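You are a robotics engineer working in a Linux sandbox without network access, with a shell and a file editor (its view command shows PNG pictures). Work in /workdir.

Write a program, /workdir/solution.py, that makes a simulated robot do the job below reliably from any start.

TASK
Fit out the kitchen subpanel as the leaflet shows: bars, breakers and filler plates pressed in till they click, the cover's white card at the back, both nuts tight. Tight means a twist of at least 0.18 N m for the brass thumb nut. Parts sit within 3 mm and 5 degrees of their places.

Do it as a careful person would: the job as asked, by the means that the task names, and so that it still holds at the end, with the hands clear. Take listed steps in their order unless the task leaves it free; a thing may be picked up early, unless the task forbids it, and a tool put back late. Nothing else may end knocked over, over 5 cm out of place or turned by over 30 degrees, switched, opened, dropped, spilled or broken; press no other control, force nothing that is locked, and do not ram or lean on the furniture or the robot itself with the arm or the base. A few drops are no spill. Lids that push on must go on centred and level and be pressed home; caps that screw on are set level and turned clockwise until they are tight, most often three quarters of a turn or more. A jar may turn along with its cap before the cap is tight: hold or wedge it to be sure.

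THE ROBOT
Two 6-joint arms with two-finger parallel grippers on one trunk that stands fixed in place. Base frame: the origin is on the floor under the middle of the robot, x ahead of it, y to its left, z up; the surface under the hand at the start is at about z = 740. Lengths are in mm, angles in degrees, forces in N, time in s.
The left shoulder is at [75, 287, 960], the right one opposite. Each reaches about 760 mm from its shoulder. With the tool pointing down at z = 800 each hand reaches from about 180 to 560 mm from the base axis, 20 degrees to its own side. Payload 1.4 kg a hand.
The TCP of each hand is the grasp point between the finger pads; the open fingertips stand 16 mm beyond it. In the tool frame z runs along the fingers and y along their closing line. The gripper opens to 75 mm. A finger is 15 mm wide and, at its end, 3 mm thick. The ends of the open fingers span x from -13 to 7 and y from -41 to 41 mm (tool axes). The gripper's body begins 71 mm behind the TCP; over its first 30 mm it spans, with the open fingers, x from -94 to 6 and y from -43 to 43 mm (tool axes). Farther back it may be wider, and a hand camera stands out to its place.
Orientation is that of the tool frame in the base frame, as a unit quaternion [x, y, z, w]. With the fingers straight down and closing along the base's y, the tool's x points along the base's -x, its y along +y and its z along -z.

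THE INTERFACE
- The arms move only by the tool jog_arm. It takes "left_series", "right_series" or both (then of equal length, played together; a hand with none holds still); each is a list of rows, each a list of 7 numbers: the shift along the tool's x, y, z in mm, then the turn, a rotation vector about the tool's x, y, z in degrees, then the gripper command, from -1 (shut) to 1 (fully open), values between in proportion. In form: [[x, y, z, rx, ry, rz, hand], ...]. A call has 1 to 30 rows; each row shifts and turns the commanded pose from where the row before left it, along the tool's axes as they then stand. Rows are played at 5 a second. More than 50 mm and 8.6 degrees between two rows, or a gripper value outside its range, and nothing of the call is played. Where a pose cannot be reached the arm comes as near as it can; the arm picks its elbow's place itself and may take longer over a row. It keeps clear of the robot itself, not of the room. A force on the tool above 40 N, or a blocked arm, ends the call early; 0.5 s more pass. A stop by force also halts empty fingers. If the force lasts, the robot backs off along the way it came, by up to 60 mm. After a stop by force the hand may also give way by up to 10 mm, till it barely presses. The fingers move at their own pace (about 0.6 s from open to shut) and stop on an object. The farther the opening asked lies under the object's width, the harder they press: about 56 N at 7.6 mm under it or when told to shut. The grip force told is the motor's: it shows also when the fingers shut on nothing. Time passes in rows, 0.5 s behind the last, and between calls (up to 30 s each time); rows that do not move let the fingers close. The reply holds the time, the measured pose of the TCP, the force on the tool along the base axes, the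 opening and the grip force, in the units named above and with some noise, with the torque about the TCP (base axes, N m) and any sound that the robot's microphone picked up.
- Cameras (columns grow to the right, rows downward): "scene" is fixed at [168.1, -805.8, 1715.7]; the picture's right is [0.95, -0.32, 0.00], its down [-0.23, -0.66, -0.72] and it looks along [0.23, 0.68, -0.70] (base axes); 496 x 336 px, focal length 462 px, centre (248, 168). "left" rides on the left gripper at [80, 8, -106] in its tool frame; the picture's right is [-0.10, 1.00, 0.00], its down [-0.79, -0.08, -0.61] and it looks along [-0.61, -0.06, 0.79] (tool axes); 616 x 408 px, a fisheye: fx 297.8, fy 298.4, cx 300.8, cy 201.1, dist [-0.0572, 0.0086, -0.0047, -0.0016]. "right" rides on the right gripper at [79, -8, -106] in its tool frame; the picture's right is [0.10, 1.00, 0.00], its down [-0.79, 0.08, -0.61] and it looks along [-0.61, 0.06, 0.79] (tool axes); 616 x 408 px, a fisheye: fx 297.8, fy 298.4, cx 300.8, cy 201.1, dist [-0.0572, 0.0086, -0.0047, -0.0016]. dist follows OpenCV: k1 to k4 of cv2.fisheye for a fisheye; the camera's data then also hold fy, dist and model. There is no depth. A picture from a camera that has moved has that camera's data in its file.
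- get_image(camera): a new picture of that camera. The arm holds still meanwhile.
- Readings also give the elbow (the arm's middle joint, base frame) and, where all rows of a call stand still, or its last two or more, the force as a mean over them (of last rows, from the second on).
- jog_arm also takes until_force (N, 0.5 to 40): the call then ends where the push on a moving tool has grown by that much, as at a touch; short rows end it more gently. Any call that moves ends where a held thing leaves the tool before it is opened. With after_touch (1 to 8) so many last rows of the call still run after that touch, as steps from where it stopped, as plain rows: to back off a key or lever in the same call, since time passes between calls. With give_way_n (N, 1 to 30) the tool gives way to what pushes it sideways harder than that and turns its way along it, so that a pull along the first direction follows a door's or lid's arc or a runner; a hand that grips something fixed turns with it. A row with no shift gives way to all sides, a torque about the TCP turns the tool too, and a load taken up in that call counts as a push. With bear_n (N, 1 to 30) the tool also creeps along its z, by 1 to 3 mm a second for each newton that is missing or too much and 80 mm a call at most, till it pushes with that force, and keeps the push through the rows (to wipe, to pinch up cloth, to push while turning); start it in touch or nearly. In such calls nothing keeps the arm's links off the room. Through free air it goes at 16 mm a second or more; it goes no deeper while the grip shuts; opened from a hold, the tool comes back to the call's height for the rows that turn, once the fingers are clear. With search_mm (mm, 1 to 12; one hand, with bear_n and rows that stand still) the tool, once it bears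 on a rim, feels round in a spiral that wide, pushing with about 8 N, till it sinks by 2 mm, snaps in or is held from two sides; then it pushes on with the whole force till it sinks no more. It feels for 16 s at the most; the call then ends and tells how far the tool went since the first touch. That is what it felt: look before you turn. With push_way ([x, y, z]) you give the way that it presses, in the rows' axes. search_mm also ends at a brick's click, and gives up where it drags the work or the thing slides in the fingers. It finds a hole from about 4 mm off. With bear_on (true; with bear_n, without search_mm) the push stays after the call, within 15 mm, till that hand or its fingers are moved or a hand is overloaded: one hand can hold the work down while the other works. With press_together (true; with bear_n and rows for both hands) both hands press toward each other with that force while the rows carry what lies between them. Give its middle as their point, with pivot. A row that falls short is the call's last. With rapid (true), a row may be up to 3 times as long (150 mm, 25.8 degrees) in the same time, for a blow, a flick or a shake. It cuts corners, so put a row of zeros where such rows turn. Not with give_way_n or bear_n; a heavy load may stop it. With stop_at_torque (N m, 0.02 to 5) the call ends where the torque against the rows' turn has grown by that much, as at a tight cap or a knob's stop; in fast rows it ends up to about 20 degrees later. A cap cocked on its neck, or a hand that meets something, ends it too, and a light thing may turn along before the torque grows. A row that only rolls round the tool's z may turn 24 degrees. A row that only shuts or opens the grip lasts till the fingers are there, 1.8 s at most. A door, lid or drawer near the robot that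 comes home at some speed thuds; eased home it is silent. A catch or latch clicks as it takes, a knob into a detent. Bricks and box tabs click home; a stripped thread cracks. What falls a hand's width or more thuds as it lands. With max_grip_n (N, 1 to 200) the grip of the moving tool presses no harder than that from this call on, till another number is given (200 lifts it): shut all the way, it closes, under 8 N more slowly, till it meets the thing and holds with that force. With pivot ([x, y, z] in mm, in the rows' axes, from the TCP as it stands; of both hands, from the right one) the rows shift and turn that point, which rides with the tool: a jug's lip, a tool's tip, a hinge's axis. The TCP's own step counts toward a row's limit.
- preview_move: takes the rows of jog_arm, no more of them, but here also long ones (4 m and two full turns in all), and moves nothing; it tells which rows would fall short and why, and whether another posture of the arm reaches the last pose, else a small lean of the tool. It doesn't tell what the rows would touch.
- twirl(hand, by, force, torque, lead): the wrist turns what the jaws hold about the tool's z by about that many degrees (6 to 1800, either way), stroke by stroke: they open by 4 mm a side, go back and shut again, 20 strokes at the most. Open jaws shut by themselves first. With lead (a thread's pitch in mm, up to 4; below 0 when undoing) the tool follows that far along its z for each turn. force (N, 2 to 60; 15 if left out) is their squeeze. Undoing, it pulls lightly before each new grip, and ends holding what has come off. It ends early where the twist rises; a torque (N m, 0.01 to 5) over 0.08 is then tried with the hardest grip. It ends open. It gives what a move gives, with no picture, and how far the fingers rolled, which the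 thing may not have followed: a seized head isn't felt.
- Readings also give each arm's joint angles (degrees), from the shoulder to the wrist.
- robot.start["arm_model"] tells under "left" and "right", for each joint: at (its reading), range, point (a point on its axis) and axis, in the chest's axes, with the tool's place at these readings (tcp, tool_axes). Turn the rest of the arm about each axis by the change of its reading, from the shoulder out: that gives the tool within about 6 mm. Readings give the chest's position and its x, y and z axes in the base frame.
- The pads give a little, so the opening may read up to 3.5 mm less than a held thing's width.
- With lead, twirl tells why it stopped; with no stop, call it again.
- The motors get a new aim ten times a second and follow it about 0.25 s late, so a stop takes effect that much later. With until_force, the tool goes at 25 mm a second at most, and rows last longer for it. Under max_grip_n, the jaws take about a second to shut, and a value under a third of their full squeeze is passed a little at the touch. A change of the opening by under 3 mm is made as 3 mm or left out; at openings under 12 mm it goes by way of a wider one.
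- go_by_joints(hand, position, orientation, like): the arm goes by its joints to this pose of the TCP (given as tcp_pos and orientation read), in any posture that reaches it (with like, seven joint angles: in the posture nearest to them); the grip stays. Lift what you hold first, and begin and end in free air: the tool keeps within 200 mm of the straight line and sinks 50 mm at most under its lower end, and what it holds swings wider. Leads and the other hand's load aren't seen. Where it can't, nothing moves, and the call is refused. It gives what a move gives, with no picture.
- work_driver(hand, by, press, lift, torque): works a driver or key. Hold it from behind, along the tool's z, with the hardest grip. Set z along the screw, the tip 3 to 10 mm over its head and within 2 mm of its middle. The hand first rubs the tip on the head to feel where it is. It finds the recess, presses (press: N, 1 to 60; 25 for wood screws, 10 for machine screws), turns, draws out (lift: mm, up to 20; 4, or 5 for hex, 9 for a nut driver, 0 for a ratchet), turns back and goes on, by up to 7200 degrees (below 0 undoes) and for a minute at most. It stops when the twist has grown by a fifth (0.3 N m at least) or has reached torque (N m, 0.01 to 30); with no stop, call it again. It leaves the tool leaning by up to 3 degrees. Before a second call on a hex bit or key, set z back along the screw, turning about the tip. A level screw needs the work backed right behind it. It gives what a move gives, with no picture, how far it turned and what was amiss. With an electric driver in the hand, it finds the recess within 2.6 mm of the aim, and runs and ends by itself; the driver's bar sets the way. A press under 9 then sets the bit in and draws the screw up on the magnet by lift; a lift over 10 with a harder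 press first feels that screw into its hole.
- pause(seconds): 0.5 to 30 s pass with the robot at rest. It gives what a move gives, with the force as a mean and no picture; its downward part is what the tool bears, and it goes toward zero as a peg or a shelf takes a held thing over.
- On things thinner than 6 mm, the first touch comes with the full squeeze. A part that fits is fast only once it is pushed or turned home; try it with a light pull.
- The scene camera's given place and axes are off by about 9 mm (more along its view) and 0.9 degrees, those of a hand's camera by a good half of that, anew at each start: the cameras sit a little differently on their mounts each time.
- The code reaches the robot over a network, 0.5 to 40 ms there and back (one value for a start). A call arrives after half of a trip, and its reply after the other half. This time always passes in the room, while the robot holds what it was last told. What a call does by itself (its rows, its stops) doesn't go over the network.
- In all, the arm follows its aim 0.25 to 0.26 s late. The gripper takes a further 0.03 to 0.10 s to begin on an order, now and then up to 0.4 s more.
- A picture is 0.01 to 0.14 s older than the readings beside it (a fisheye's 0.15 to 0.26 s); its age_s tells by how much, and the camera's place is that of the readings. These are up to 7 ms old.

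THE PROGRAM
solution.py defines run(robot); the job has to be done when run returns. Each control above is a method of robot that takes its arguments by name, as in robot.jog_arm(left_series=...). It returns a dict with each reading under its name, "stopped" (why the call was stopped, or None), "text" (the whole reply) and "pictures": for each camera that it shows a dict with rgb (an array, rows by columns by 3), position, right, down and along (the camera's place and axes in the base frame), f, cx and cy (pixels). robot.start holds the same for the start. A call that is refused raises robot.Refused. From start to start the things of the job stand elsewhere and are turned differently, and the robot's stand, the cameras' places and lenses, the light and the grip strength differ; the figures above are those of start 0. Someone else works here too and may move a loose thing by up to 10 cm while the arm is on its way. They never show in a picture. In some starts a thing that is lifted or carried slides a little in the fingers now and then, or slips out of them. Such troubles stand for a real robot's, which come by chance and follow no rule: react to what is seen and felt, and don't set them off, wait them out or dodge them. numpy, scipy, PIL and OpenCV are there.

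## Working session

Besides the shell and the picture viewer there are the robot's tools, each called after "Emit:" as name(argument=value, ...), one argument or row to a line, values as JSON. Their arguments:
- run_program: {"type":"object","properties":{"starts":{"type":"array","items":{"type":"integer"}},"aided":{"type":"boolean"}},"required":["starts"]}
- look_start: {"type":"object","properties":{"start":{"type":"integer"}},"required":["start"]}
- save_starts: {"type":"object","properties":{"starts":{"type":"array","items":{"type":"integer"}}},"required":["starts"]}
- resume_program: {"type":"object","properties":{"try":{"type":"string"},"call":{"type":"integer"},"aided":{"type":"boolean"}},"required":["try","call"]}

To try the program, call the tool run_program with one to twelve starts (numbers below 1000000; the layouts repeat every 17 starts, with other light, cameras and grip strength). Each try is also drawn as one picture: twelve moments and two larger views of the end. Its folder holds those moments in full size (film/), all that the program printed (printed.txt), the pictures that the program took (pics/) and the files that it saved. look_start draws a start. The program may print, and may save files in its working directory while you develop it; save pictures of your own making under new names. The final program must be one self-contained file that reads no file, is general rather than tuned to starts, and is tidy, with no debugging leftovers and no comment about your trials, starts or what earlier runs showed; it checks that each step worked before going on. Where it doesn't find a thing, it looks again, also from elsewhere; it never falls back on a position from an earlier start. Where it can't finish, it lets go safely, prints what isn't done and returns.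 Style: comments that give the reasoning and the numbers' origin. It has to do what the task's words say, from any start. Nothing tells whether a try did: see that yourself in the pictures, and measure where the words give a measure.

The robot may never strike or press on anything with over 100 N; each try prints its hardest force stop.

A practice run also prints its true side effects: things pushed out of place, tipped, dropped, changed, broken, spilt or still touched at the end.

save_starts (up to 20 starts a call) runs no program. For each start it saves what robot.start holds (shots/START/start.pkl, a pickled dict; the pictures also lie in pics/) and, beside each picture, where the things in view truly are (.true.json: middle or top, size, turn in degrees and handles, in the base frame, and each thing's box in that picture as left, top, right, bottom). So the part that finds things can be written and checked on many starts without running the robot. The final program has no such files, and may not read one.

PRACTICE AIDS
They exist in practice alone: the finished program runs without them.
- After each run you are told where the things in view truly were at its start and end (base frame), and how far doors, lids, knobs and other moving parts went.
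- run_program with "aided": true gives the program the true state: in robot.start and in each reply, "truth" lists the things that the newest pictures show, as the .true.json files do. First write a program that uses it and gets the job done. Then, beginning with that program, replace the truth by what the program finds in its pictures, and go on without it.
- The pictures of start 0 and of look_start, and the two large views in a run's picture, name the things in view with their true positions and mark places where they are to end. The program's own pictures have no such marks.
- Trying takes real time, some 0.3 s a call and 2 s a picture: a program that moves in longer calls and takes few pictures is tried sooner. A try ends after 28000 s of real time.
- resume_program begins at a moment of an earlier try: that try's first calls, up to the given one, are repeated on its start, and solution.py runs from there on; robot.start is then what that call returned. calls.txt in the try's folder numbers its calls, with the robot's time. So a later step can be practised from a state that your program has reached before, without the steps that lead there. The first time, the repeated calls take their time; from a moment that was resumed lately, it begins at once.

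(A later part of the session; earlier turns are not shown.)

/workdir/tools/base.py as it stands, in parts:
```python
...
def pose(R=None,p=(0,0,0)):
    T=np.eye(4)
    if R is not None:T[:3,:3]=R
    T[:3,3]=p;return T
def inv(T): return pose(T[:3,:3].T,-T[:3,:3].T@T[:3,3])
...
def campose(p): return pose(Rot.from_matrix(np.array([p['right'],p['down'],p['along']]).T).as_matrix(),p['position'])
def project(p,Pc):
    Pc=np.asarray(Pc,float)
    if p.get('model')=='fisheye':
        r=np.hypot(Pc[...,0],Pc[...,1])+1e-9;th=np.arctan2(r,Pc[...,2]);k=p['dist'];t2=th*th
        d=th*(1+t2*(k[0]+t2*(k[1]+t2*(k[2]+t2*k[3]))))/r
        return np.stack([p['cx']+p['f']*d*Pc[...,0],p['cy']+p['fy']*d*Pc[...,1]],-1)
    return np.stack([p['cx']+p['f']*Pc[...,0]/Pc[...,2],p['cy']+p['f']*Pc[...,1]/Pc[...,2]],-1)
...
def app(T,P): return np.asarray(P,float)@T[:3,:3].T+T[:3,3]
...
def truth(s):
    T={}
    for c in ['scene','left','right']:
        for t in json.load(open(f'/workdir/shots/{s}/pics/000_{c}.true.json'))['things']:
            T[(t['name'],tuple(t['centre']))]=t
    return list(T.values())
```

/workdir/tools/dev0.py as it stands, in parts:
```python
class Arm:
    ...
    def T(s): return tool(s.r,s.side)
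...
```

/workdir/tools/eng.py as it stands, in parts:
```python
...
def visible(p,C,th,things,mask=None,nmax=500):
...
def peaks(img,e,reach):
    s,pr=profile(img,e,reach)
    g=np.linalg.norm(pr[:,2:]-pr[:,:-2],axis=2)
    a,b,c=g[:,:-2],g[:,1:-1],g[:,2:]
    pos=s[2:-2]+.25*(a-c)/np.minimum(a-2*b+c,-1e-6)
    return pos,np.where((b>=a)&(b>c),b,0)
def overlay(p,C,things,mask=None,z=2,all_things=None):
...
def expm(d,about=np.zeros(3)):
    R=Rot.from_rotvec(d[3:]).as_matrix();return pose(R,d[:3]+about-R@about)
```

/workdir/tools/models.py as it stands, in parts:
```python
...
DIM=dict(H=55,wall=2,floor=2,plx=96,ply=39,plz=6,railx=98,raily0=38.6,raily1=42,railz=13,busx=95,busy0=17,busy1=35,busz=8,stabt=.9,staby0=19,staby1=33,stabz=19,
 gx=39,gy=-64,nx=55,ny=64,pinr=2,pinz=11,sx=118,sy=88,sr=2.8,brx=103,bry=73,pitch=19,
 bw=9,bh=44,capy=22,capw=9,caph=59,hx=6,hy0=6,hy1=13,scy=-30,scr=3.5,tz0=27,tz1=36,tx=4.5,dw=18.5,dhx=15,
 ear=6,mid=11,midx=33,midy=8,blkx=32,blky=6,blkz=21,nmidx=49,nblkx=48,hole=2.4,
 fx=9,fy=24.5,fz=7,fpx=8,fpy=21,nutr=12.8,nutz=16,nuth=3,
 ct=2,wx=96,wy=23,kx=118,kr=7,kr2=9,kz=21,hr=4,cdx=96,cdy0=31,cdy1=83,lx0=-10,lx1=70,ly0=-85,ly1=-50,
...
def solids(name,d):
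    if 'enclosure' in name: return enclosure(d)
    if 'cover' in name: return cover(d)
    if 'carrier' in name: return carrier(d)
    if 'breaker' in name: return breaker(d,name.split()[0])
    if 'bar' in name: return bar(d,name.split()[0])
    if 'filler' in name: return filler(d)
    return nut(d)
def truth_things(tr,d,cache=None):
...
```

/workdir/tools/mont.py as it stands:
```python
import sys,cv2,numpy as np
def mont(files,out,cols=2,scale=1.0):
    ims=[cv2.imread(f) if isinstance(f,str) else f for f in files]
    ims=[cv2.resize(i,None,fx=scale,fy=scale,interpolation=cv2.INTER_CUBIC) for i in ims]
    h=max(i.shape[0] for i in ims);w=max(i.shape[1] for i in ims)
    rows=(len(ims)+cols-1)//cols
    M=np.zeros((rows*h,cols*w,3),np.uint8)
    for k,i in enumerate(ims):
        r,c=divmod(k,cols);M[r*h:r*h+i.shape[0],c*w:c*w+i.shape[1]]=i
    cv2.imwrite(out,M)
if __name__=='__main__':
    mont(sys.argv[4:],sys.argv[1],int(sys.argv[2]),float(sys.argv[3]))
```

View /workdir/v/a.png

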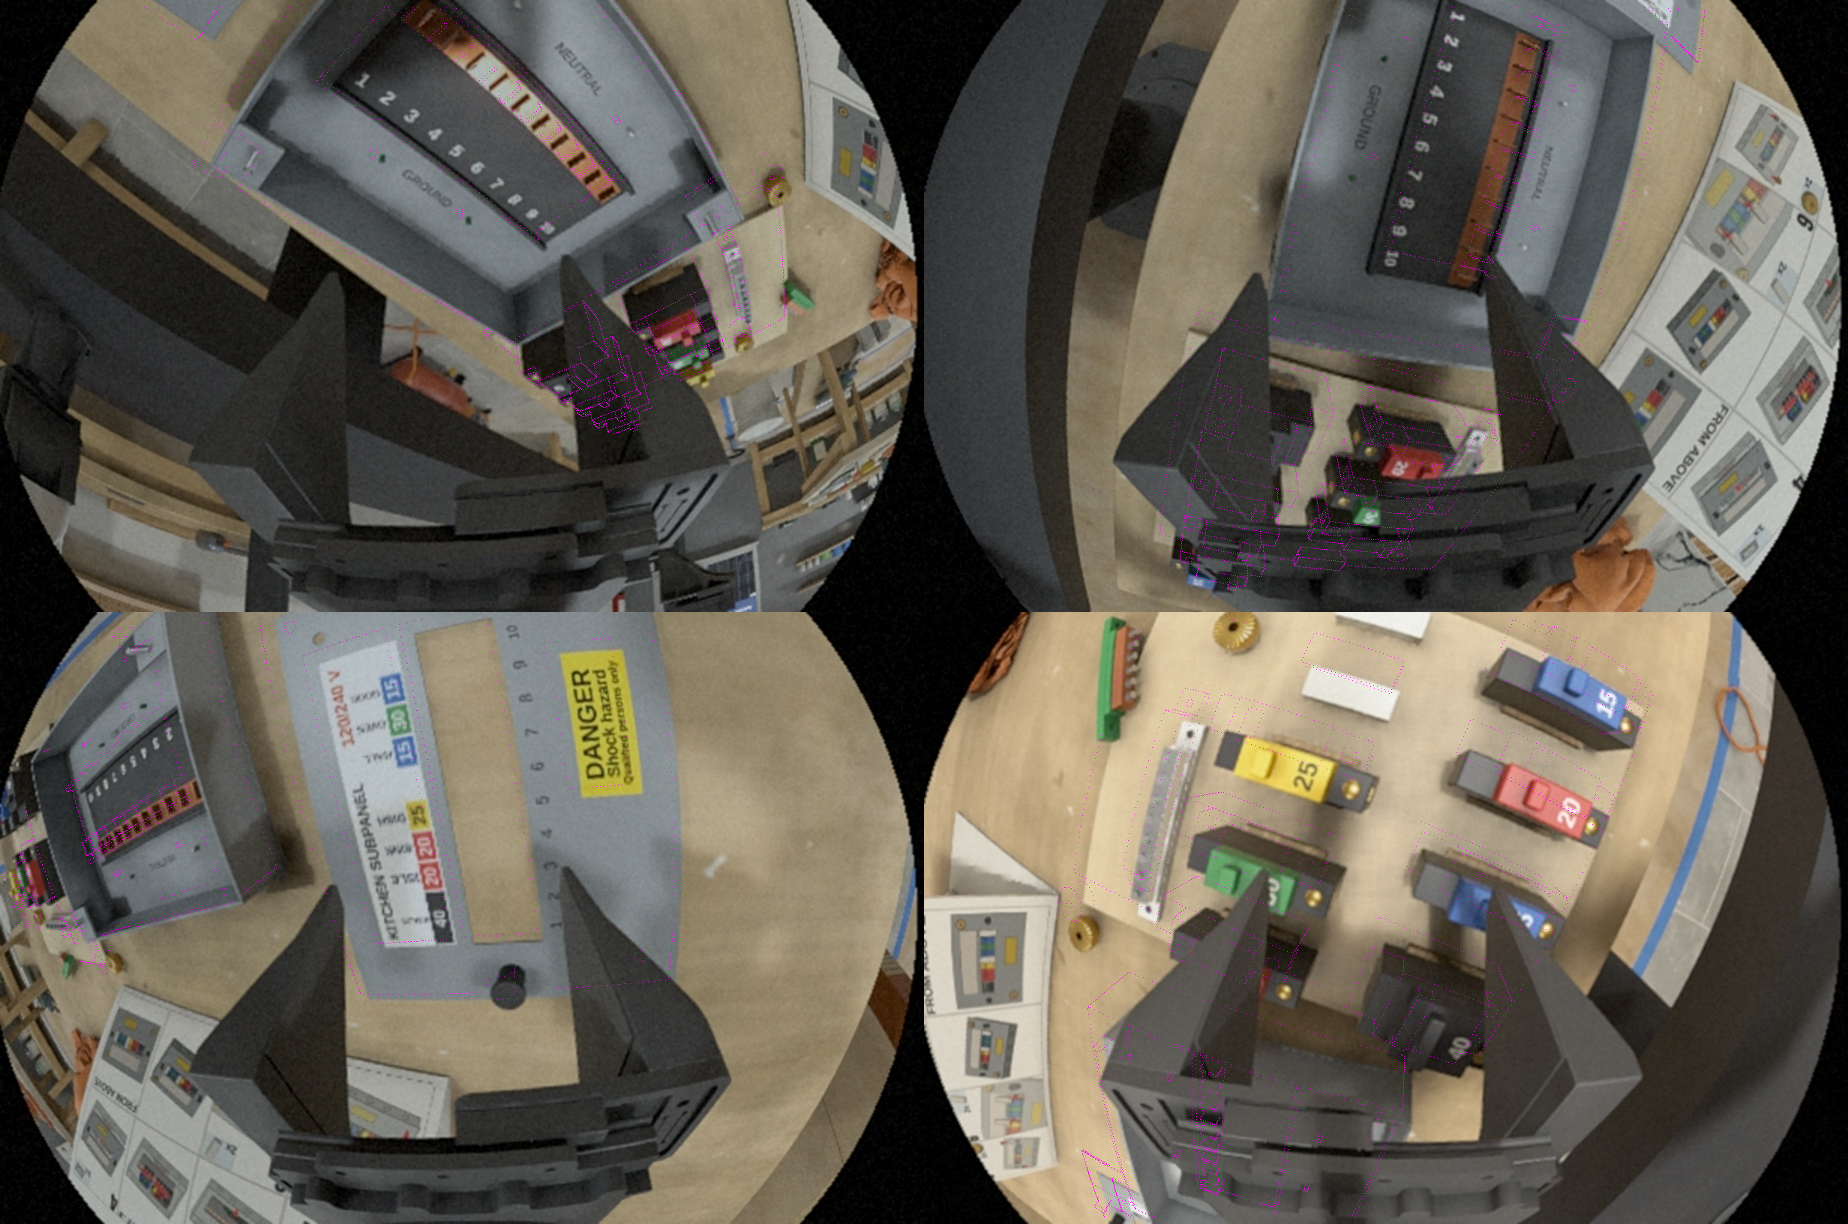

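```bash
cd /workdir; cat > tools/fit0.py <<'E'
from models import *
def hand_mask(side,grow=14):
    pts=np.array([(228,168),(236,190),(236,330),(305,330),(305,312),(385,305),(378,165),(385,160),(425,210),(465,255),(495,295),(488,335),(440,408),(180,408),(185,345),(130,300),(175,235)],float)
    if side=='right': pts[:,0]=601-pts[:,0]
    m=np.ones((408,616),np.uint8);cv2.fillPoly(m,[pts.astype(np.int32)],0)
    yy,xx=np.mgrid[:408,:616];m[np.hypot(xx-301,yy-201)>292]=0
    return cv2.erode(m,np.ones((2*grow+1,)*2,np.uint8))>0
def prep(p):
    if 'img' not in p: p['img']=cv2.GaussianBlur(p['rgb'].astype(np.float32),(0,0),.6)
    return p['img']
def jac(p,Pc):
    u=project(p,Pc)
    return np.stack([(project(p,Pc+e*.01)-u)/.01 for e in np.eye(3)],-1)
def coarse(p,C,things,mask,span=6):
    img=cv2.GaussianBlur(prep(p),(0,0),1.0)
    gx,gy=cv2.Sobel(img,-1,1,0)/8,cv2.Sobel(img,-1,0,1)/8
    G=[]
    for a in np.arange(8)*np.pi/8:
        g=np.linalg.norm(gx*np.cos(a)+gy*np.sin(a),axis=2);o=np.linalg.norm(gy*np.cos(a)-gx*np.sin(a),axis=2)
        g=np.maximum(g-o,0);g=g/(g+3);g=cv2.GaussianBlur(g,(0,0),1.5);G.append((g-cv2.GaussianBlur(g,(0,0),10))*mask)
    G=np.array(G);uv=[];n=[];Pc=[]
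    for th in things:
        e=visible(p,C,th,things,mask,250);k=(e['ma']!=e['mb']);uv.append(e['uv'][k]);n.append(e['n'][k]);Pc.append(app(inv(C)@th.T,th.shape.P[e['i'][k]]))
    uv,n,Pc=map(np.vstack,(uv,n,Pc));b=np.round(np.arctan2(n[:,1],n[:,0])/np.pi*8).astype(int)%8
    J=jac(p,Pc);Jr=np.stack([np.einsum('nij,nj->ni',J,np.cross(e,Pc)) for e in np.eye(3)],-1).astype(np.float32)
    g=np.radians(np.arange(-span,span+.1,.5));R=np.array(np.meshgrid(g,g,np.radians(np.arange(-4,4.1,1)),indexing='ij')).reshape(3,-1).astype(np.float32)
    U=np.round(uv[...,None]+Jr@R).astype(int)
    sc=G[b[:,None],np.clip(U[:,1],0,407),np.clip(U[:,0],0,615)].sum(0)
    return C@inv(pose(Rot.from_rotvec(R[:,sc.argmax()]).as_matrix()))
def measure(p,C,th,things,mask,sig,nmax=500):
    e=visible(p,C,th,things,mask,nmax)
    if len(e['i'])<3: return None
    pos,g=peaks(prep(p),e,int(np.ceil(2.5*sig))+1)
    sc=g/(g+12)*np.exp(-.5*(pos/sig/1.3)**2);k=sc.argmax(1);r=np.arange(len(k))
    e['d']=pos[r,k];e['g']=g[r,k]
    e['w']=(e['g']/(e['g']+12))**2*np.where(e['clean'],1,.3)*(e['g']>4)/(1+(e['d']/sig/.7)**2)
    Pw=app(th.T,th.shape.P[e['i']]);Pc=app(inv(C),Pw)
    e['Pw']=Pw;e['Jw']=np.einsum('ni,nij->nj',e['n'],jac(p,Pc))@C[:3,:3].T
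    return e
def fitcam(p,C,things,mask,sigs=(4,3,2,2,1.5,1,1,.7,.7)):
    for sig in sigs:
        H=np.diag([1/30**2]*3+[1/.1**2]*3);b=np.zeros(6);tot=0;good=0
        for th in things:
            e=measure(p,C,th,things,mask,sig,300)
            if e is None: continue
            J=-np.hstack([e['Jw'],np.cross(e['Pw']-C[:3,3],e['Jw'])]);H+=J.T@(J*e['w'][:,None]);b+=J.T@(e['w']*e['d'])
            tot+=len(J);good+=((np.abs(e['d'])<1)&(e['g']>5)).sum()
        C=expm(np.linalg.solve(H,b),C[:3,3])@C
    return C,good/max(tot,1),tot
E
cat > tools/t3.py <<'E'
import sys;sys.path.insert(0,'/workdir/tools')
from fit0 import *
np.set_printoptions(suppress=True,precision=2)
import time
out={}
for s in (5,2):
    L=pickle.load(open(f'/workdir/runs/005_start{s}/log.pkl','rb'))
    th=truth_things(truth(s),DIM)
    for k,e in enumerate(L):
        t=time.time()
        p=e['pic'];m=hand_mask(e['side']);C0=campose(p)
        C=coarse(p,C0,th,m);C,q,n=fitcam(p,C,th,m)
        D=inv(C0)@C;out[s,k]=C
        print(s,k,e['side'][0],C[:3,3]-C0[:3,3],Rot.from_matrix(C[:3,:3]@C0[:3,:3].T).as_rotvec(degrees=True),Rot.from_matrix(D[:3,:3]).as_rotvec(degrees=True),round(q,2),n,round(time.time()-t,1))
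pickle.dump(out,open('/workdir/v/cams.pkl','wb'))
E
OMP_NUM_THREADS=1 python3 tools/t3.py
```

```text
5 0 l [ 8.8   5.62 -0.31] [1.08 2.62 0.37] [-0.75 -1.39 -2.38] 0.75 1089 0.7
5 1 l [6.5  6.93 6.92] [ 0.27  2.57 -0.53] [ 2.57 -0.61  0.11] 0.79 2575 0.9
5 2 l [ 5.79 10.72  6.37] [1.68 2.71 0.56] [ 2.81 -1.35 -0.89] 0.72 1187 0.5
5 3 l [10.81 10.18  6.4 ] [1.2  1.52 0.5 ] [ 1.76 -0.8  -0.49] 0.74 893 0.4
5 4 l [7.51 7.12 0.5 ] [1.84 2.64 0.39] [ 0.47 -2.02 -2.5 ] 0.65 1008 0.5
5 5 l [1.34 8.53 5.94] [ 0.62  2.11 -1.2 ] [ 1.96 -0.56  1.47] 0.76 2745 0.8
5 6 l [ 1.42 -3.06  3.48] [ 0.1   1.44 -0.7 ] [0.37 0.9  1.28] 0.67 559 0.4
5 7 l [1.28 2.74 0.93] [1.01 2.93 0.05] [1.11 1.74 2.31] 0.71 942 0.5
5 8 l [10.23  6.04 -1.38] [1.53 2.72 0.22] [-0.35 -1.88 -2.48] 0.71 1267 0.6
5 9 l [6.84 6.17 2.45] [ 0.94  2.41 -1.02] [ 1.68 -1.9  -1.14] 0.76 1522 0.7
5 10 l [12.42  4.89  4.4 ] [ 1.26  2.72 -0.11] [ 1.15 -2.26 -1.6 ] 0.74 959 0.5
5 11 l [11.57  7.6  -0.3 ] [1.74 2.5  0.57] [-0.49 -2.33 -1.98] 0.76 1222 0.7
5 12 l [-6.09  5.07 -0.75] [ 1.04  0.57 -0.04] [1.14 0.29 0.09] 0.49 1770 0.7
5 13 l [11.86  6.72  1.75] [2.03 2.58 0.78] [ 0.69 -2.49 -2.18] 0.66 618 0.4
5 14 l [2.65 8.02 4.88] [ 0.9   2.89 -0.72] [ 2.98 -0.86  0.11] 0.75 2520 0.9
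5 15 l [3.1  3.06 0.75] [1.23 2.05 0.27] [ 2.33 -0.06 -0.59] 0.51 1942 0.7
5 16 l [ 5.65 -0.38  4.24] [0.01 3.11 0.09] [ 1.83 -2.12 -1.35] 0.56 1906 0.7
5 17 l [2.09 2.13 5.28] [-1.47  1.92 -0.17] [ 1.72 -1.4  -0.96] 0.71 1067 0.5
5 18 l [ 0.23 -5.88  3.69] [-2.11  1.56 -0.15] [2.57 0.53 0.07] 0.75 465 0.3
5 19 l [ 5.04 -3.78  5.78] [-2.07  0.7   0.07] [2.14 0.35 0.29] 0.68 475 0.3
5 20 l [ 4.31 -2.23  6.63] [-2.4   1.45  0.46] [2.62 0.82 0.75] 0.75 489 0.3
5 21 l [2.58 4.72 1.75] [-1.13  2.69  0.66] [ 0.7  -2.1  -2.01] 0.83 1704 0.8
5 22 r [ 2.84 -1.96  2.15] [-1.2   1.85 -1.91] [ 1.09 -2.7  -0.16] 0.68 2155 0.6
5 23 r [-2.85  0.85  1.86] [-0.69  2.31 -2.65] [ 2.67 -2.33  0.54] 0.64 1866 0.6
5 24 r [ 6.17 -7.84  5.31] [-1.52  0.11 -2.25] [ 1.52 -0.03  2.25] 0.67 1635 0.5
5 25 r [ 2.91 -3.11  3.12] [-2.03  2.25 -1.06] [2.32 0.83 2.06] 0.7 2329 0.6
5 26 r [1.31 2.97 2.76] [-1.08  1.22 -1.01] [ 0.76 -1.74 -0.25] 0.76 1528 0.4
5 27 r [ 1.04 -6.11  5.7 ] [-2.18  1.51 -2.02] [ 1.97 -0.87  2.54] 0.7 2123 0.7
5 28 r [ 3.41 -7.47  4.17] [-1.92  0.46 -1.61] [ 2.24 -0.41  1.13] 0.69 1679 0.5
5 29 r [-1.82 -2.76  2.11] [-1.79  0.52 -0.98] [ 1.09 -1.69 -0.61] 0.72 2861 0.8
5 30 r [5.47 5.46 2.1 ] [-2.16  1.87 -1.42] [-0.12 -3.18  0.29] 0.74 2006 0.7
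5 31 r [-0.9  -0.25  0.09] [-1.31  2.05 -2.42] [ 1.54 -3.07  0.05] 0.72 2441 0.8
5 32 r [ 6.9  -8.9   5.16] [-1.45 -0.57 -2.26] [ 1.86 -0.32  1.99] 0.73 2288 0.7
5 33 r [5.12 5.16 1.53] [-1.74  2.24 -1.05] [-0.06 -2.99 -0.45] 0.74 2088 0.7
5 34 r [ 1.95 -1.72  5.56] [-3.17 -0.03 -2.  ] [ 1.72 -3.17  1.02] 0.74 2436 0.7
5 35 r [0.91 4.1  1.83] [-1.85  2.11 -1.26] [-0.07 -3.07  0.28] 0.7 1862 0.5
5 36 r [ 1.05 -6.24  4.65] [-2.08 -0.23 -2.73] [ 2.35 -1.96  1.57] 0.73 2295 0.8
5 37 r [0.81 1.22 4.01] [-2.17  2.04 -0.81] [ 1.01 -2.92 -0.02] 0.69 1556 0.6
5 38 r [-1.74 -4.48  2.38] [-1.68  3.08 -2.18] [ 2.02 -0.54  3.57] 0.65 2060 0.7
5 39 r [0.01 3.25 3.07] [-1.19  2.96 -1.56] [ 2.21 -2.77  0.23] 0.65 1239 0.5
5 40 r [-1.93 -4.57  2.92] [-1.29  1.3  -2.  ] [ 2.24 -1.09  1.07] 0.67 1672 0.6
5 41 r [ 0.89  3.42 -0.42] [-0.74  1.84 -1.65] [ 0.51 -2.47 -0.56] 0.64 1362 0.5
5 42 r [ 2.32 -7.96 -0.18] [-1.63  2.07 -2.64] [ 1.13 -0.05  3.56] 0.7 2122 0.7
5 43 r [-0.34 -2.3   0.41] [-1.43  2.46 -0.76] [1.82 0.71 2.2 ] 0.66 1984 0.8
5 44 r [-3.19  4.36  3.16] [-1.5   1.95 -0.95] [ 1.15 -2.37 -0.11] 0.68 1143 0.4
5 45 r [-3.67  1.74  5.2 ] [-0.56  1.34 -0.78] [ 0.68 -1.47 -0.31] 0.73 954 0.4
2 0 r [-0.44 -2.    2.47] [-3.55  2.29  5.22] [ 0.38  2.3  -6.29] 0.71 1946 0.5
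2 1 r [ 7.84 -1.43  7.63] [-2.67  1.32  4.32] [ 1.7   3.81 -3.19] 0.64 2211 0.7
2 2 r [6.22 2.3  5.15] [-2.04  0.04  5.3 ] [ 2.18  3.95 -3.46] 0.68 2787 0.8
2 3 r [ 5.3  -2.09  5.85] [-0.35 -0.05  6.01] [ 1.36  3.3  -4.85] 0.72 2453 0.6
2 4 r [ 6.02 -3.64  5.96] [-2.26  0.67  4.39] [ 2.12  3.63 -2.68] 0.6 2464 0.7
2 5 r [7.6  3.92 4.53] [-1.    1.09  4.62] [ 0.65  3.93 -2.78] 0.7 2040 0.6
2 6 r [ 6.33 -2.44  5.58] [-1.51  0.96  5.63] [ 0.82  2.53 -5.28] 0.53 2668 0.6
2 7 r [10.34  4.79  3.13] [-0.11 -0.54  5.19] [ 1.02  4.36 -2.67] 0.64 2164 0.7
2 8 r [-2.33  2.5   0.1 ] [-0.84 -1.38  4.64] [ 1.76  1.08 -4.45] 0.47 1484 0.4
2 9 r [-2.95  2.86  0.82] [-1.38  0.95  6.34] [-1.39  2.49 -5.91] 0.65 1953 0.5
2 10 r [ 6.94 -1.27  6.28] [-0.86  1.05  4.82] [ 1.1   2.18 -4.37] 0.69 2670 0.6
2 11 r [ 1.28 -1.8   2.91] [-1.08  0.27  6.28] [ 0.32  2.34 -5.92] 0.61 2060 0.6
2 12 r [ 4.06 -4.57  5.1 ] [-2.49 -1.06  3.8 ] [ 2.05  2.31 -3.5 ] 0.61 2169 0.6
2 13 r [-3.32 -3.38  0.49] [-1.83 -1.05  5.76] [-0.43  2.37 -5.64] 0.7 1668 0.5
2 14 r [-2.13 -0.64 -0.01] [-3.16  0.22  5.3 ] [-0.68  2.26 -5.7 ] 0.63 2121 0.7
2 15 r [10.79  1.95  6.25] [-1.11  1.05  3.89] [ 1.1   2.86 -2.83] 0.64 1242 0.5
2 16 r [0.65 1.37 2.91] [-3.44  2.62  5.26] [ 1.81  2.41 -6.1 ] 0.55 970 0.4
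2 17 r [ 1.15 -0.75  0.41] [-2.    0.34  4.94] [ 1.59  2.25 -4.58] 0.56 1245 0.4
2 18 r [8.42 5.89 2.35] [-1.62  0.82  4.63] [ 0.12  4.56 -1.98] 0.72 2009 0.5
2 19 r [9.86 7.38 2.6 ] [-1.1  -0.45  5.71] [ 1.09  4.87 -3.01] 0.69 2235 0.7
2 20 r [ 3.48 -3.44  3.56] [-2.79  1.34  5.4 ] [ 2.34  3.07 -4.89] 0.58 1642 0.5
2 21 r [ 2.55 -1.04  3.57] [-3.49  2.16  5.05] [ 2.38  2.58 -5.47] 0.62 1180 0.4
2 22 r [ 5.12 -0.26  5.73] [-2.4   0.48  4.42] [ 1.91  3.52 -3.09] 0.66 1720 0.5
2 23 r [-2.03  3.88  0.53] [-2.45  1.65  5.89] [ 0.23  2.04 -6.26] 0.58 829 0.3
```

```bash
cd /workdir; cat > tools/ba.py <<'E'
import sys;sys.path.insert(0,'/workdir/tools')
from fit0 import *
import os
np.set_printoptions(suppress=True,precision=2,linewidth=150)
D=json.load(open('/workdir/v/dim.json')) if os.path.exists('/workdir/v/dim.json') else {}
D={**DIM,**D}
cams=pickle.load(open('/workdir/v/cams.pkl','rb'))
logs={s:pickle.load(open(f'/workdir/runs/005_start{s}/log.pkl','rb')) for s in (5,2)}
keys=[k for k in D if k not in('nutz','ribh','ribl')]
poses=pickle.load(open('/workdir/v/poses.pkl','rb')) if os.path.exists('/workdir/v/poses.pkl') else {}
for sig in map(float,sys.argv[1:]):
    world={s:truth_things(truth(s),D) for s in logs}
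    obj=[(s,i) for s in logs for i in range(len(world[s]))]
    T0={o:world[o[0]][o[1]].T for o in obj}
    for o in obj: world[o[0]][o[1]].T=poses.get(o,T0[o])
    dV={}
    for s in logs:
        for th in world[s]:
            if th.name in dV: continue
            V=lambda d:np.vstack([v for _,v in solids(th.name,d)]);V0=V(D)
            dV[th.name]=np.stack([(V({**D,k:D[k]+.01})-V0)/.01 for k in keys],-1)
    nk=len(keys);N=nk+3*len(obj)+6*len(cams)
    H=np.zeros((N,N));b=np.zeros(N);res=[]
    H[np.arange(nk),np.arange(nk)]+=2
    for j,o in enumerate(obj):
        a=nk+3*j;T=world[o[0]][o[1]].T;w=np.array([1/.3**2,1/.3**2,1/.005**2])*10
        r=np.r_[T0[o][:2,3]-T[:2,3],Rot.from_matrix(T0[o][:3,:3]@T[:3,:3].T).as_rotvec()[2]]
        H[a:a+3,a:a+3]+=np.diag(w);b[a:a+3]+=w*r
    for c,(s,k) in enumerate(cams):
        e0=logs[s][k];p=e0['pic'];C=cams[s,k];m=hand_mask(e0['side']);a=nk+3*len(obj)+6*c
        H[a:a+6,a:a+6]+=np.diag([1/30**2]*3+[1/.1**2]*3)
        for i,th in enumerate(world[s]):
            if np.linalg.norm(th.T[:3,3]-C[:3,3])>380: continue
            e=measure(p,C,th,world[s],m,sig,700)
            if e is None: continue
            sh=th.shape;t=sh.t[e['i']][...,None];dP=dV[th.name][sh.a[e['i']]]*(1-t)+dV[th.name][sh.b[e['i']]]*t
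            J=np.hstack([np.einsum('ni,nik->nk',e['Jw']@th.T[:3,:3],dP),e['Jw'][:,:2],np.cross(e['Pw']-th.T[:3,3],e['Jw'])[:,2:],-e['Jw'],-np.cross(e['Pw']-C[:3,3],e['Jw'])])
            o=nk+3*obj.index((s,i));ix=np.r_[:nk,o:o+3,a:a+6]
            H[np.ix_(ix,ix)]+=J.T@(J*e['w'][:,None]);b[ix]+=J.T@(e['w']*e['d']);res.append(e['d'][e['g']>8])
    x=np.linalg.solve(H,b);res=np.concatenate(res)
    print(sig,'med',np.median(np.abs(res)),len(res),'max step',np.abs(x[:nk]).max())
    for k,v in zip(keys,x): D[k]+=1.5*float(v) if sig>.9 else float(v)
    for j,o in enumerate(obj):
        d=x[nk+3*j:nk+3*j+3];T=world[o[0]][o[1]].T;poses[o]=expm(np.array([d[0],d[1],0,0,0,d[2]]),T[:3,3])@T
    for c,key in enumerate(cams):
        a=nk+3*len(obj)+6*c;cams[key]=expm(x[a:a+6],cams[key][:3,3])@cams[key]
print({k:round(v,2) for k,v in D.items()})
json.dump(D,open('/workdir/v/dim.json','w'));pickle.dump(cams,open('/workdir/v/cams.pkl','wb'));pickle.dump(poses,open('/workdir/v/poses.pkl','wb'))
E
cat > tools/rect.py <<'E'
import sys;sys.path.insert(0,'/workdir/tools')
from fit0 import *
from mont import mont
D={**DIM,**json.load(open('/workdir/v/dim.json'))}
cams=pickle.load(open('/workdir/v/cams.pkl','rb'));poses=pickle.load(open('/workdir/v/poses.pkl','rb'))
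logs={s:pickle.load(open(f'/workdir/runs/005_start{s}/log.pkl','rb')) for s in (5,2)}
world={s:truth_things(truth(s),D) for s in logs}
for (s,i),T in poses.items(): world[s][i].T=T
def rect(name,z,hx,hy,k=4,maxd=330):
    X,Y=np.meshgrid(np.arange(-hx,hx,1/k),np.arange(hy,-hy,-1/k));st=[]
    for (s,j),C in cams.items():
        for th in world[s]:
            if th.name!=name or np.linalg.norm(th.T[:3,3]-C[:3,3])>maxd: continue
            p=logs[s][j]['pic'];uv=project(p,app(inv(C)@th.T,np.stack([X,Y,X*0+z],-1))).astype(np.float32)
            im=cv2.remap(p['rgb'][...,::-1],uv[...,0],uv[...,1],cv2.INTER_CUBIC).astype(np.float32)
            m=cv2.remap(hand_mask(logs[s][j]['side']).astype(np.uint8),uv[...,0],uv[...,1],0);im[m==0]=np.nan;st.append(im)
    im=np.nan_to_num(np.nanmedian(st,0));im=(255*(im/255)**.7).astype(np.uint8)
    for x in range(-int(hx/10)*10,int(hx),10):
        for y in range(-int(hy/10)*10,int(hy),10):
            cv2.circle(im,(int((x+hx)*k),int((hy-y)*k)),1 if x%50 or y%50 else 3,(255,0,255),-1)
    return im
if __name__=='__main__':
    mont([rect('subpanel enclosure',D['plz'],145,115),rect('subpanel cover',D['ct'],145,115)],'/workdir/v/a.png',1,.9)
E
OMP_NUM_THREADS=1 python3 tools/ba.py 3 3 2.5 2 2 1.5 1.5 1 1 .7 .7; python3 tools/rect.py 2>/dev/null
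```

```text
3.0 med 0.6630145609378815 92957 max step 2.71041242589409
3.0 med 0.4525407627224922 91709 max step 1.842876073495514
2.5 med 0.3883172869682312 91209 max step 3.041181322676474
2.0 med 0.37456002831459045 93643 max step 1.0061370942522463
2.0 med 0.35415787994861603 91750 max step 0.5890964397032602
1.5 med 0.3416968956589699 92916 max step 0.6606013527241227
1.5 med 0.3334168493747711 93480 max step 0.08922733480846204
1.0 med 0.3282700330018997 92765 max step 0.11413744959276152
1.0 med 0.3243367224931717 92699 max step 0.137973606832145
0.7 med 0.32036368548870087 92058 max step 0.11629738584117878
0.7 med 0.31976834684610367 92210 max step 0.1224727436886016
{'H': 52.41, 'wall': 0.61, 'floor': -0.56, 'plx': 98.83, 'ply': 39.46, 'plz': 6.03, 'railx': 99.24, 'raily0': 40.52, 'raily1': 43.94, 'railz': 10.86, 'busx': 94.85, 'busy0': 16.04, 'busy1': 34.76, 'busz': 6.86, 'stabt': 0.0, 'staby0': 18.47, 'staby1': 32.35, 'stabz': 14.38, 'gx': 40.31, 'gy': -66.69, 'nx': 56.11, 'ny': 67.22, 'pinr': 1.73, 'pinz': 5.91, 'sx': 113.92, 'sy': 81.96, 'sr': 0.67, 'brx': 101.06, 'bry': 69.24, 'pitch': 19.07, 'bw': 8.63, 'bh': 43.72, 'capy': 20.85, 'capw': 8.83, 'caph': 57.56, 'hx': 5.61, 'hy0': 3.31, 'hy1': 10.64, 'scy': -29.24, 'scr': 3.67, 'tz0': 24.95, 'tz1': 36.58, 'tx': 3.82, 'dw': 18.16, 'dhx': 15.01, 'ear': 7.36, 'mid': 12.66, 'midx': 31.71, 'midy': 7.66, 'blkx': 30.11, 'blky': 6.14, 'blkz': 23.09, 'nmidx': 47.57, 'nblkx': 45.99, 'hole': 2.25, 'fx': 8.72, 'fy': 24.24, 'fz': 13.73, 'fpx': 8.74, 'fpy': 23.2, 'nutr': 12.61, 'nutz': 16, 'nuth': 2.9, 'ct': 2.66, 'wx': 95.31, 'wy': 22.03, 'kx': 119.84, 'kr': 8.64, 'kr2': 10.65, 'kz': 22.22, 'hr': 0.99, 'cdx': 95.19, 'cdy0': 34.23, 'cdy1': 82.98, 'lx0': -10.1, 'lx1': 70.02, 'ly0': -87.18, 'ly1': -53.02, 'cz': 7.63, 'ribh':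 17, 'ribl': 25}
```

View /workdir/v/a.png

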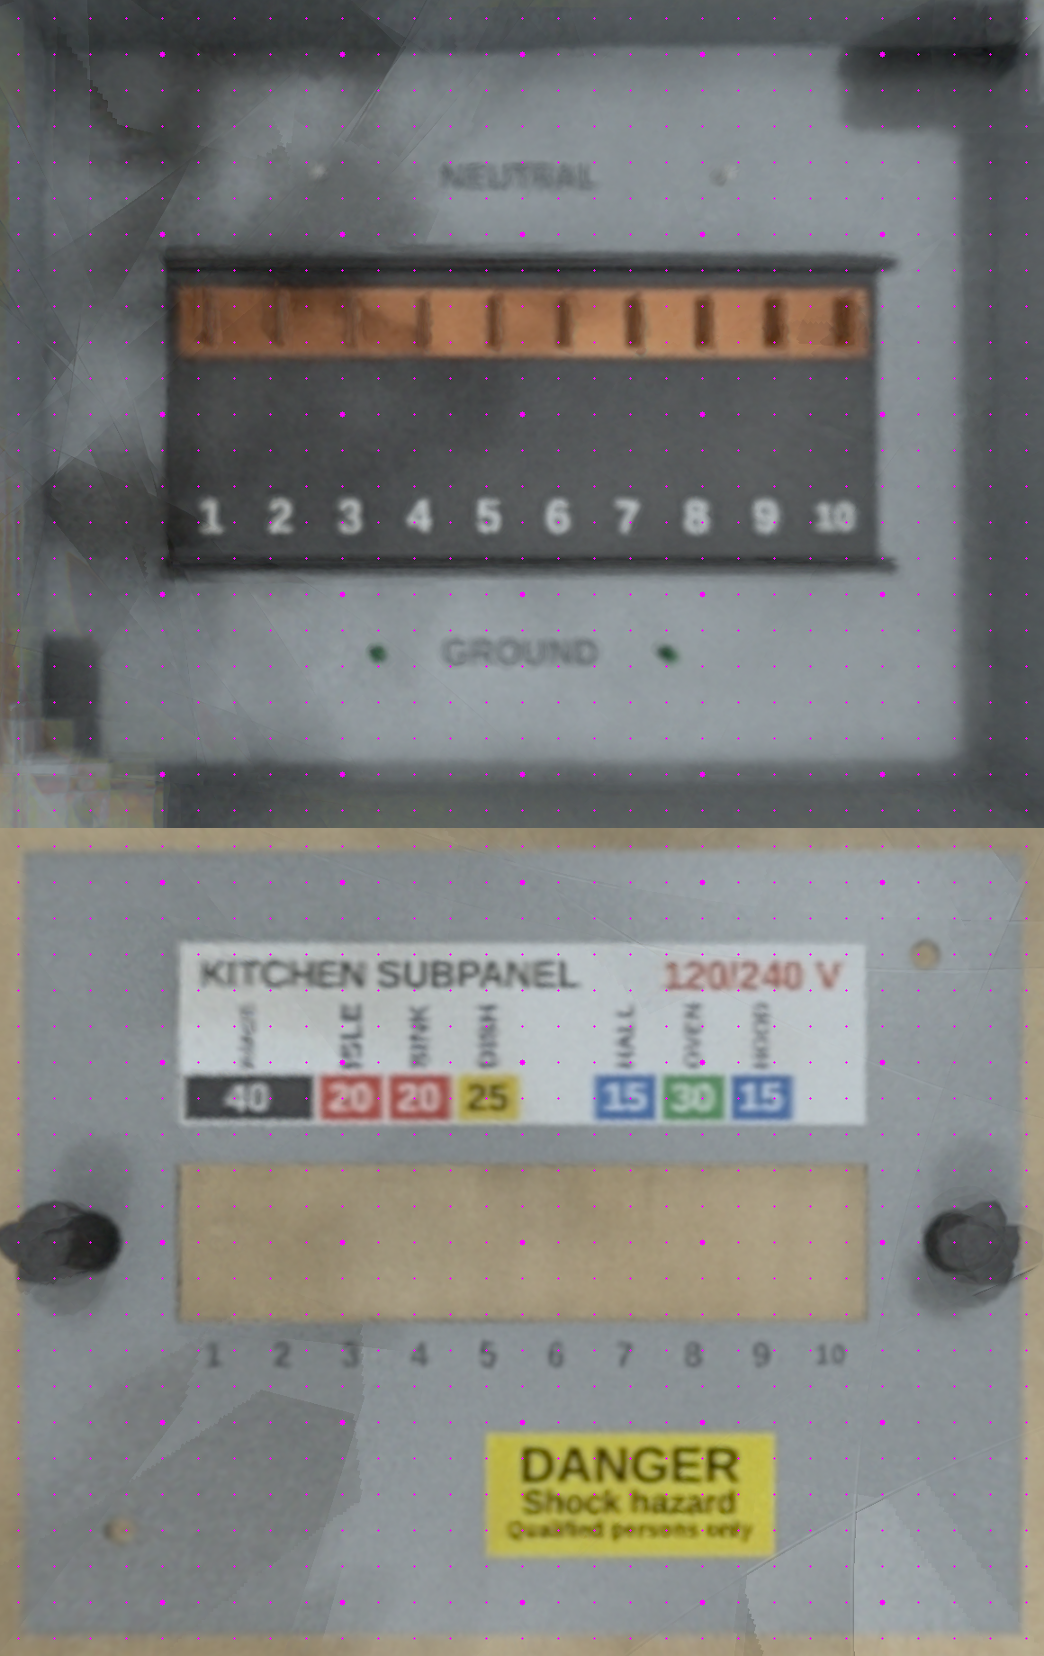

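```bash
cd /workdir; python3 - <<'E'
import json
D=json.load(open('/workdir/v/dim.json'))
D.update(wall=2,floor=2,stabt=.8,sr=3,pinr=1.8,hr=4,sx=112,sy=80,pitch=19,gx=40,gy=-66,nx=56,ny=66,fz=7,fpx=8,fpy=21,H=54,pinz=9,stabz=16,railz=12,plz=7,busz=8)
json.dump(D,open('/workdir/v/dim.json','w'))
s=open('/workdir/tools/ba.py').read()
s=s.replace("not in('nutz','ribh','ribl')","not in('nutz','ribh','ribl','wall','stabt','sr','pinr','hr','sx','sy','pitch','fpx','fpy')")
open('/workdir/tools/ba.py','w').write(s)
E
OMP_NUM_THREADS=1 python3 tools/ba.py 1.5 1.5 1 1 1 .7 .7 | tail -2
cat > tools/t4.py <<'E'
from rect import *
def zo(s,k,x0,y0,w=300,h=200,z=3):
    p=logs[s][k]['pic'];im=overlay(p,cams[s,k],world[s],None,z);return im[y0*z:(y0+h)*z,x0*z:(x0+w)*z]
mont([zo(5,0,140,0),zo(5,3,200,0),zo(5,4,150,0),zo(5,8,150,0),zo(5,24,100,0),zo(2,2,150,0)],'/workdir/v/a.png',2)
E
cd tools; python3 t4.py
```

```text
0.7 med 0.3260853886604309 88405 max step 0.5728743999645967
{'H': 53.76, 'wall': 2, 'floor': -0.15, 'plx': 98.31, 'ply': 39.17, 'plz': 6.5, 'railx': 98.6, 'raily0': 39.7, 'raily1': 43.27, 'railz': 12.56, 'busx': 94.41, 'busy0': 15.8, 'busy1': 34.41, 'busz': 7.27, 'stabt': 0.8, 'staby0': 18.41, 'staby1': 31.86, 'stabz': 15.73, 'gx': 40.14, 'gy': -66.34, 'nx': 56.15, 'ny': 66.65, 'pinr': 1.8, 'pinz': 7.72, 'sx': 112, 'sy': 80, 'sr': 3, 'brx': 100.17, 'bry': 68.55, 'pitch': 19, 'bw': 8.64, 'bh': 43.76, 'capy': 20.85, 'capw': 8.83, 'caph': 57.59, 'hx': 5.62, 'hy0': 3.32, 'hy1': 10.66, 'scy': -29.24, 'scr': 3.68, 'tz0': 25.0, 'tz1': 36.62, 'tx': 3.82, 'dw': 18.17, 'dhx': 15.02, 'ear': 7.42, 'mid': 12.72, 'midx': 31.7, 'midy': 7.67, 'blkx': 30.1, 'blky': 6.14, 'blkz': 23.14, 'nmidx': 47.58, 'nblkx': 46.0, 'hole': 2.25, 'fx': 8.75, 'fy': 24.27, 'fz': 6.97, 'fpx': 8, 'fpy': 21,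 'nutr': 12.65, 'nutz': 16, 'nuth': 2.91, 'ct': 2.47, 'wx': 95.31, 'wy': 22.03, 'kx': 119.78, 'kr': 8.63, 'kr2': 10.62, 'kz': 21.83, 'hr': 4, 'cdx': 95.2, 'cdy0': 34.24, 'cdy1': 83.02, 'lx0': -10.11, 'lx1': 70.02, 'ly0': -87.18, 'ly1': -53.02, 'cz': 7.7, 'ribh': 17, 'ribl': 25}
```

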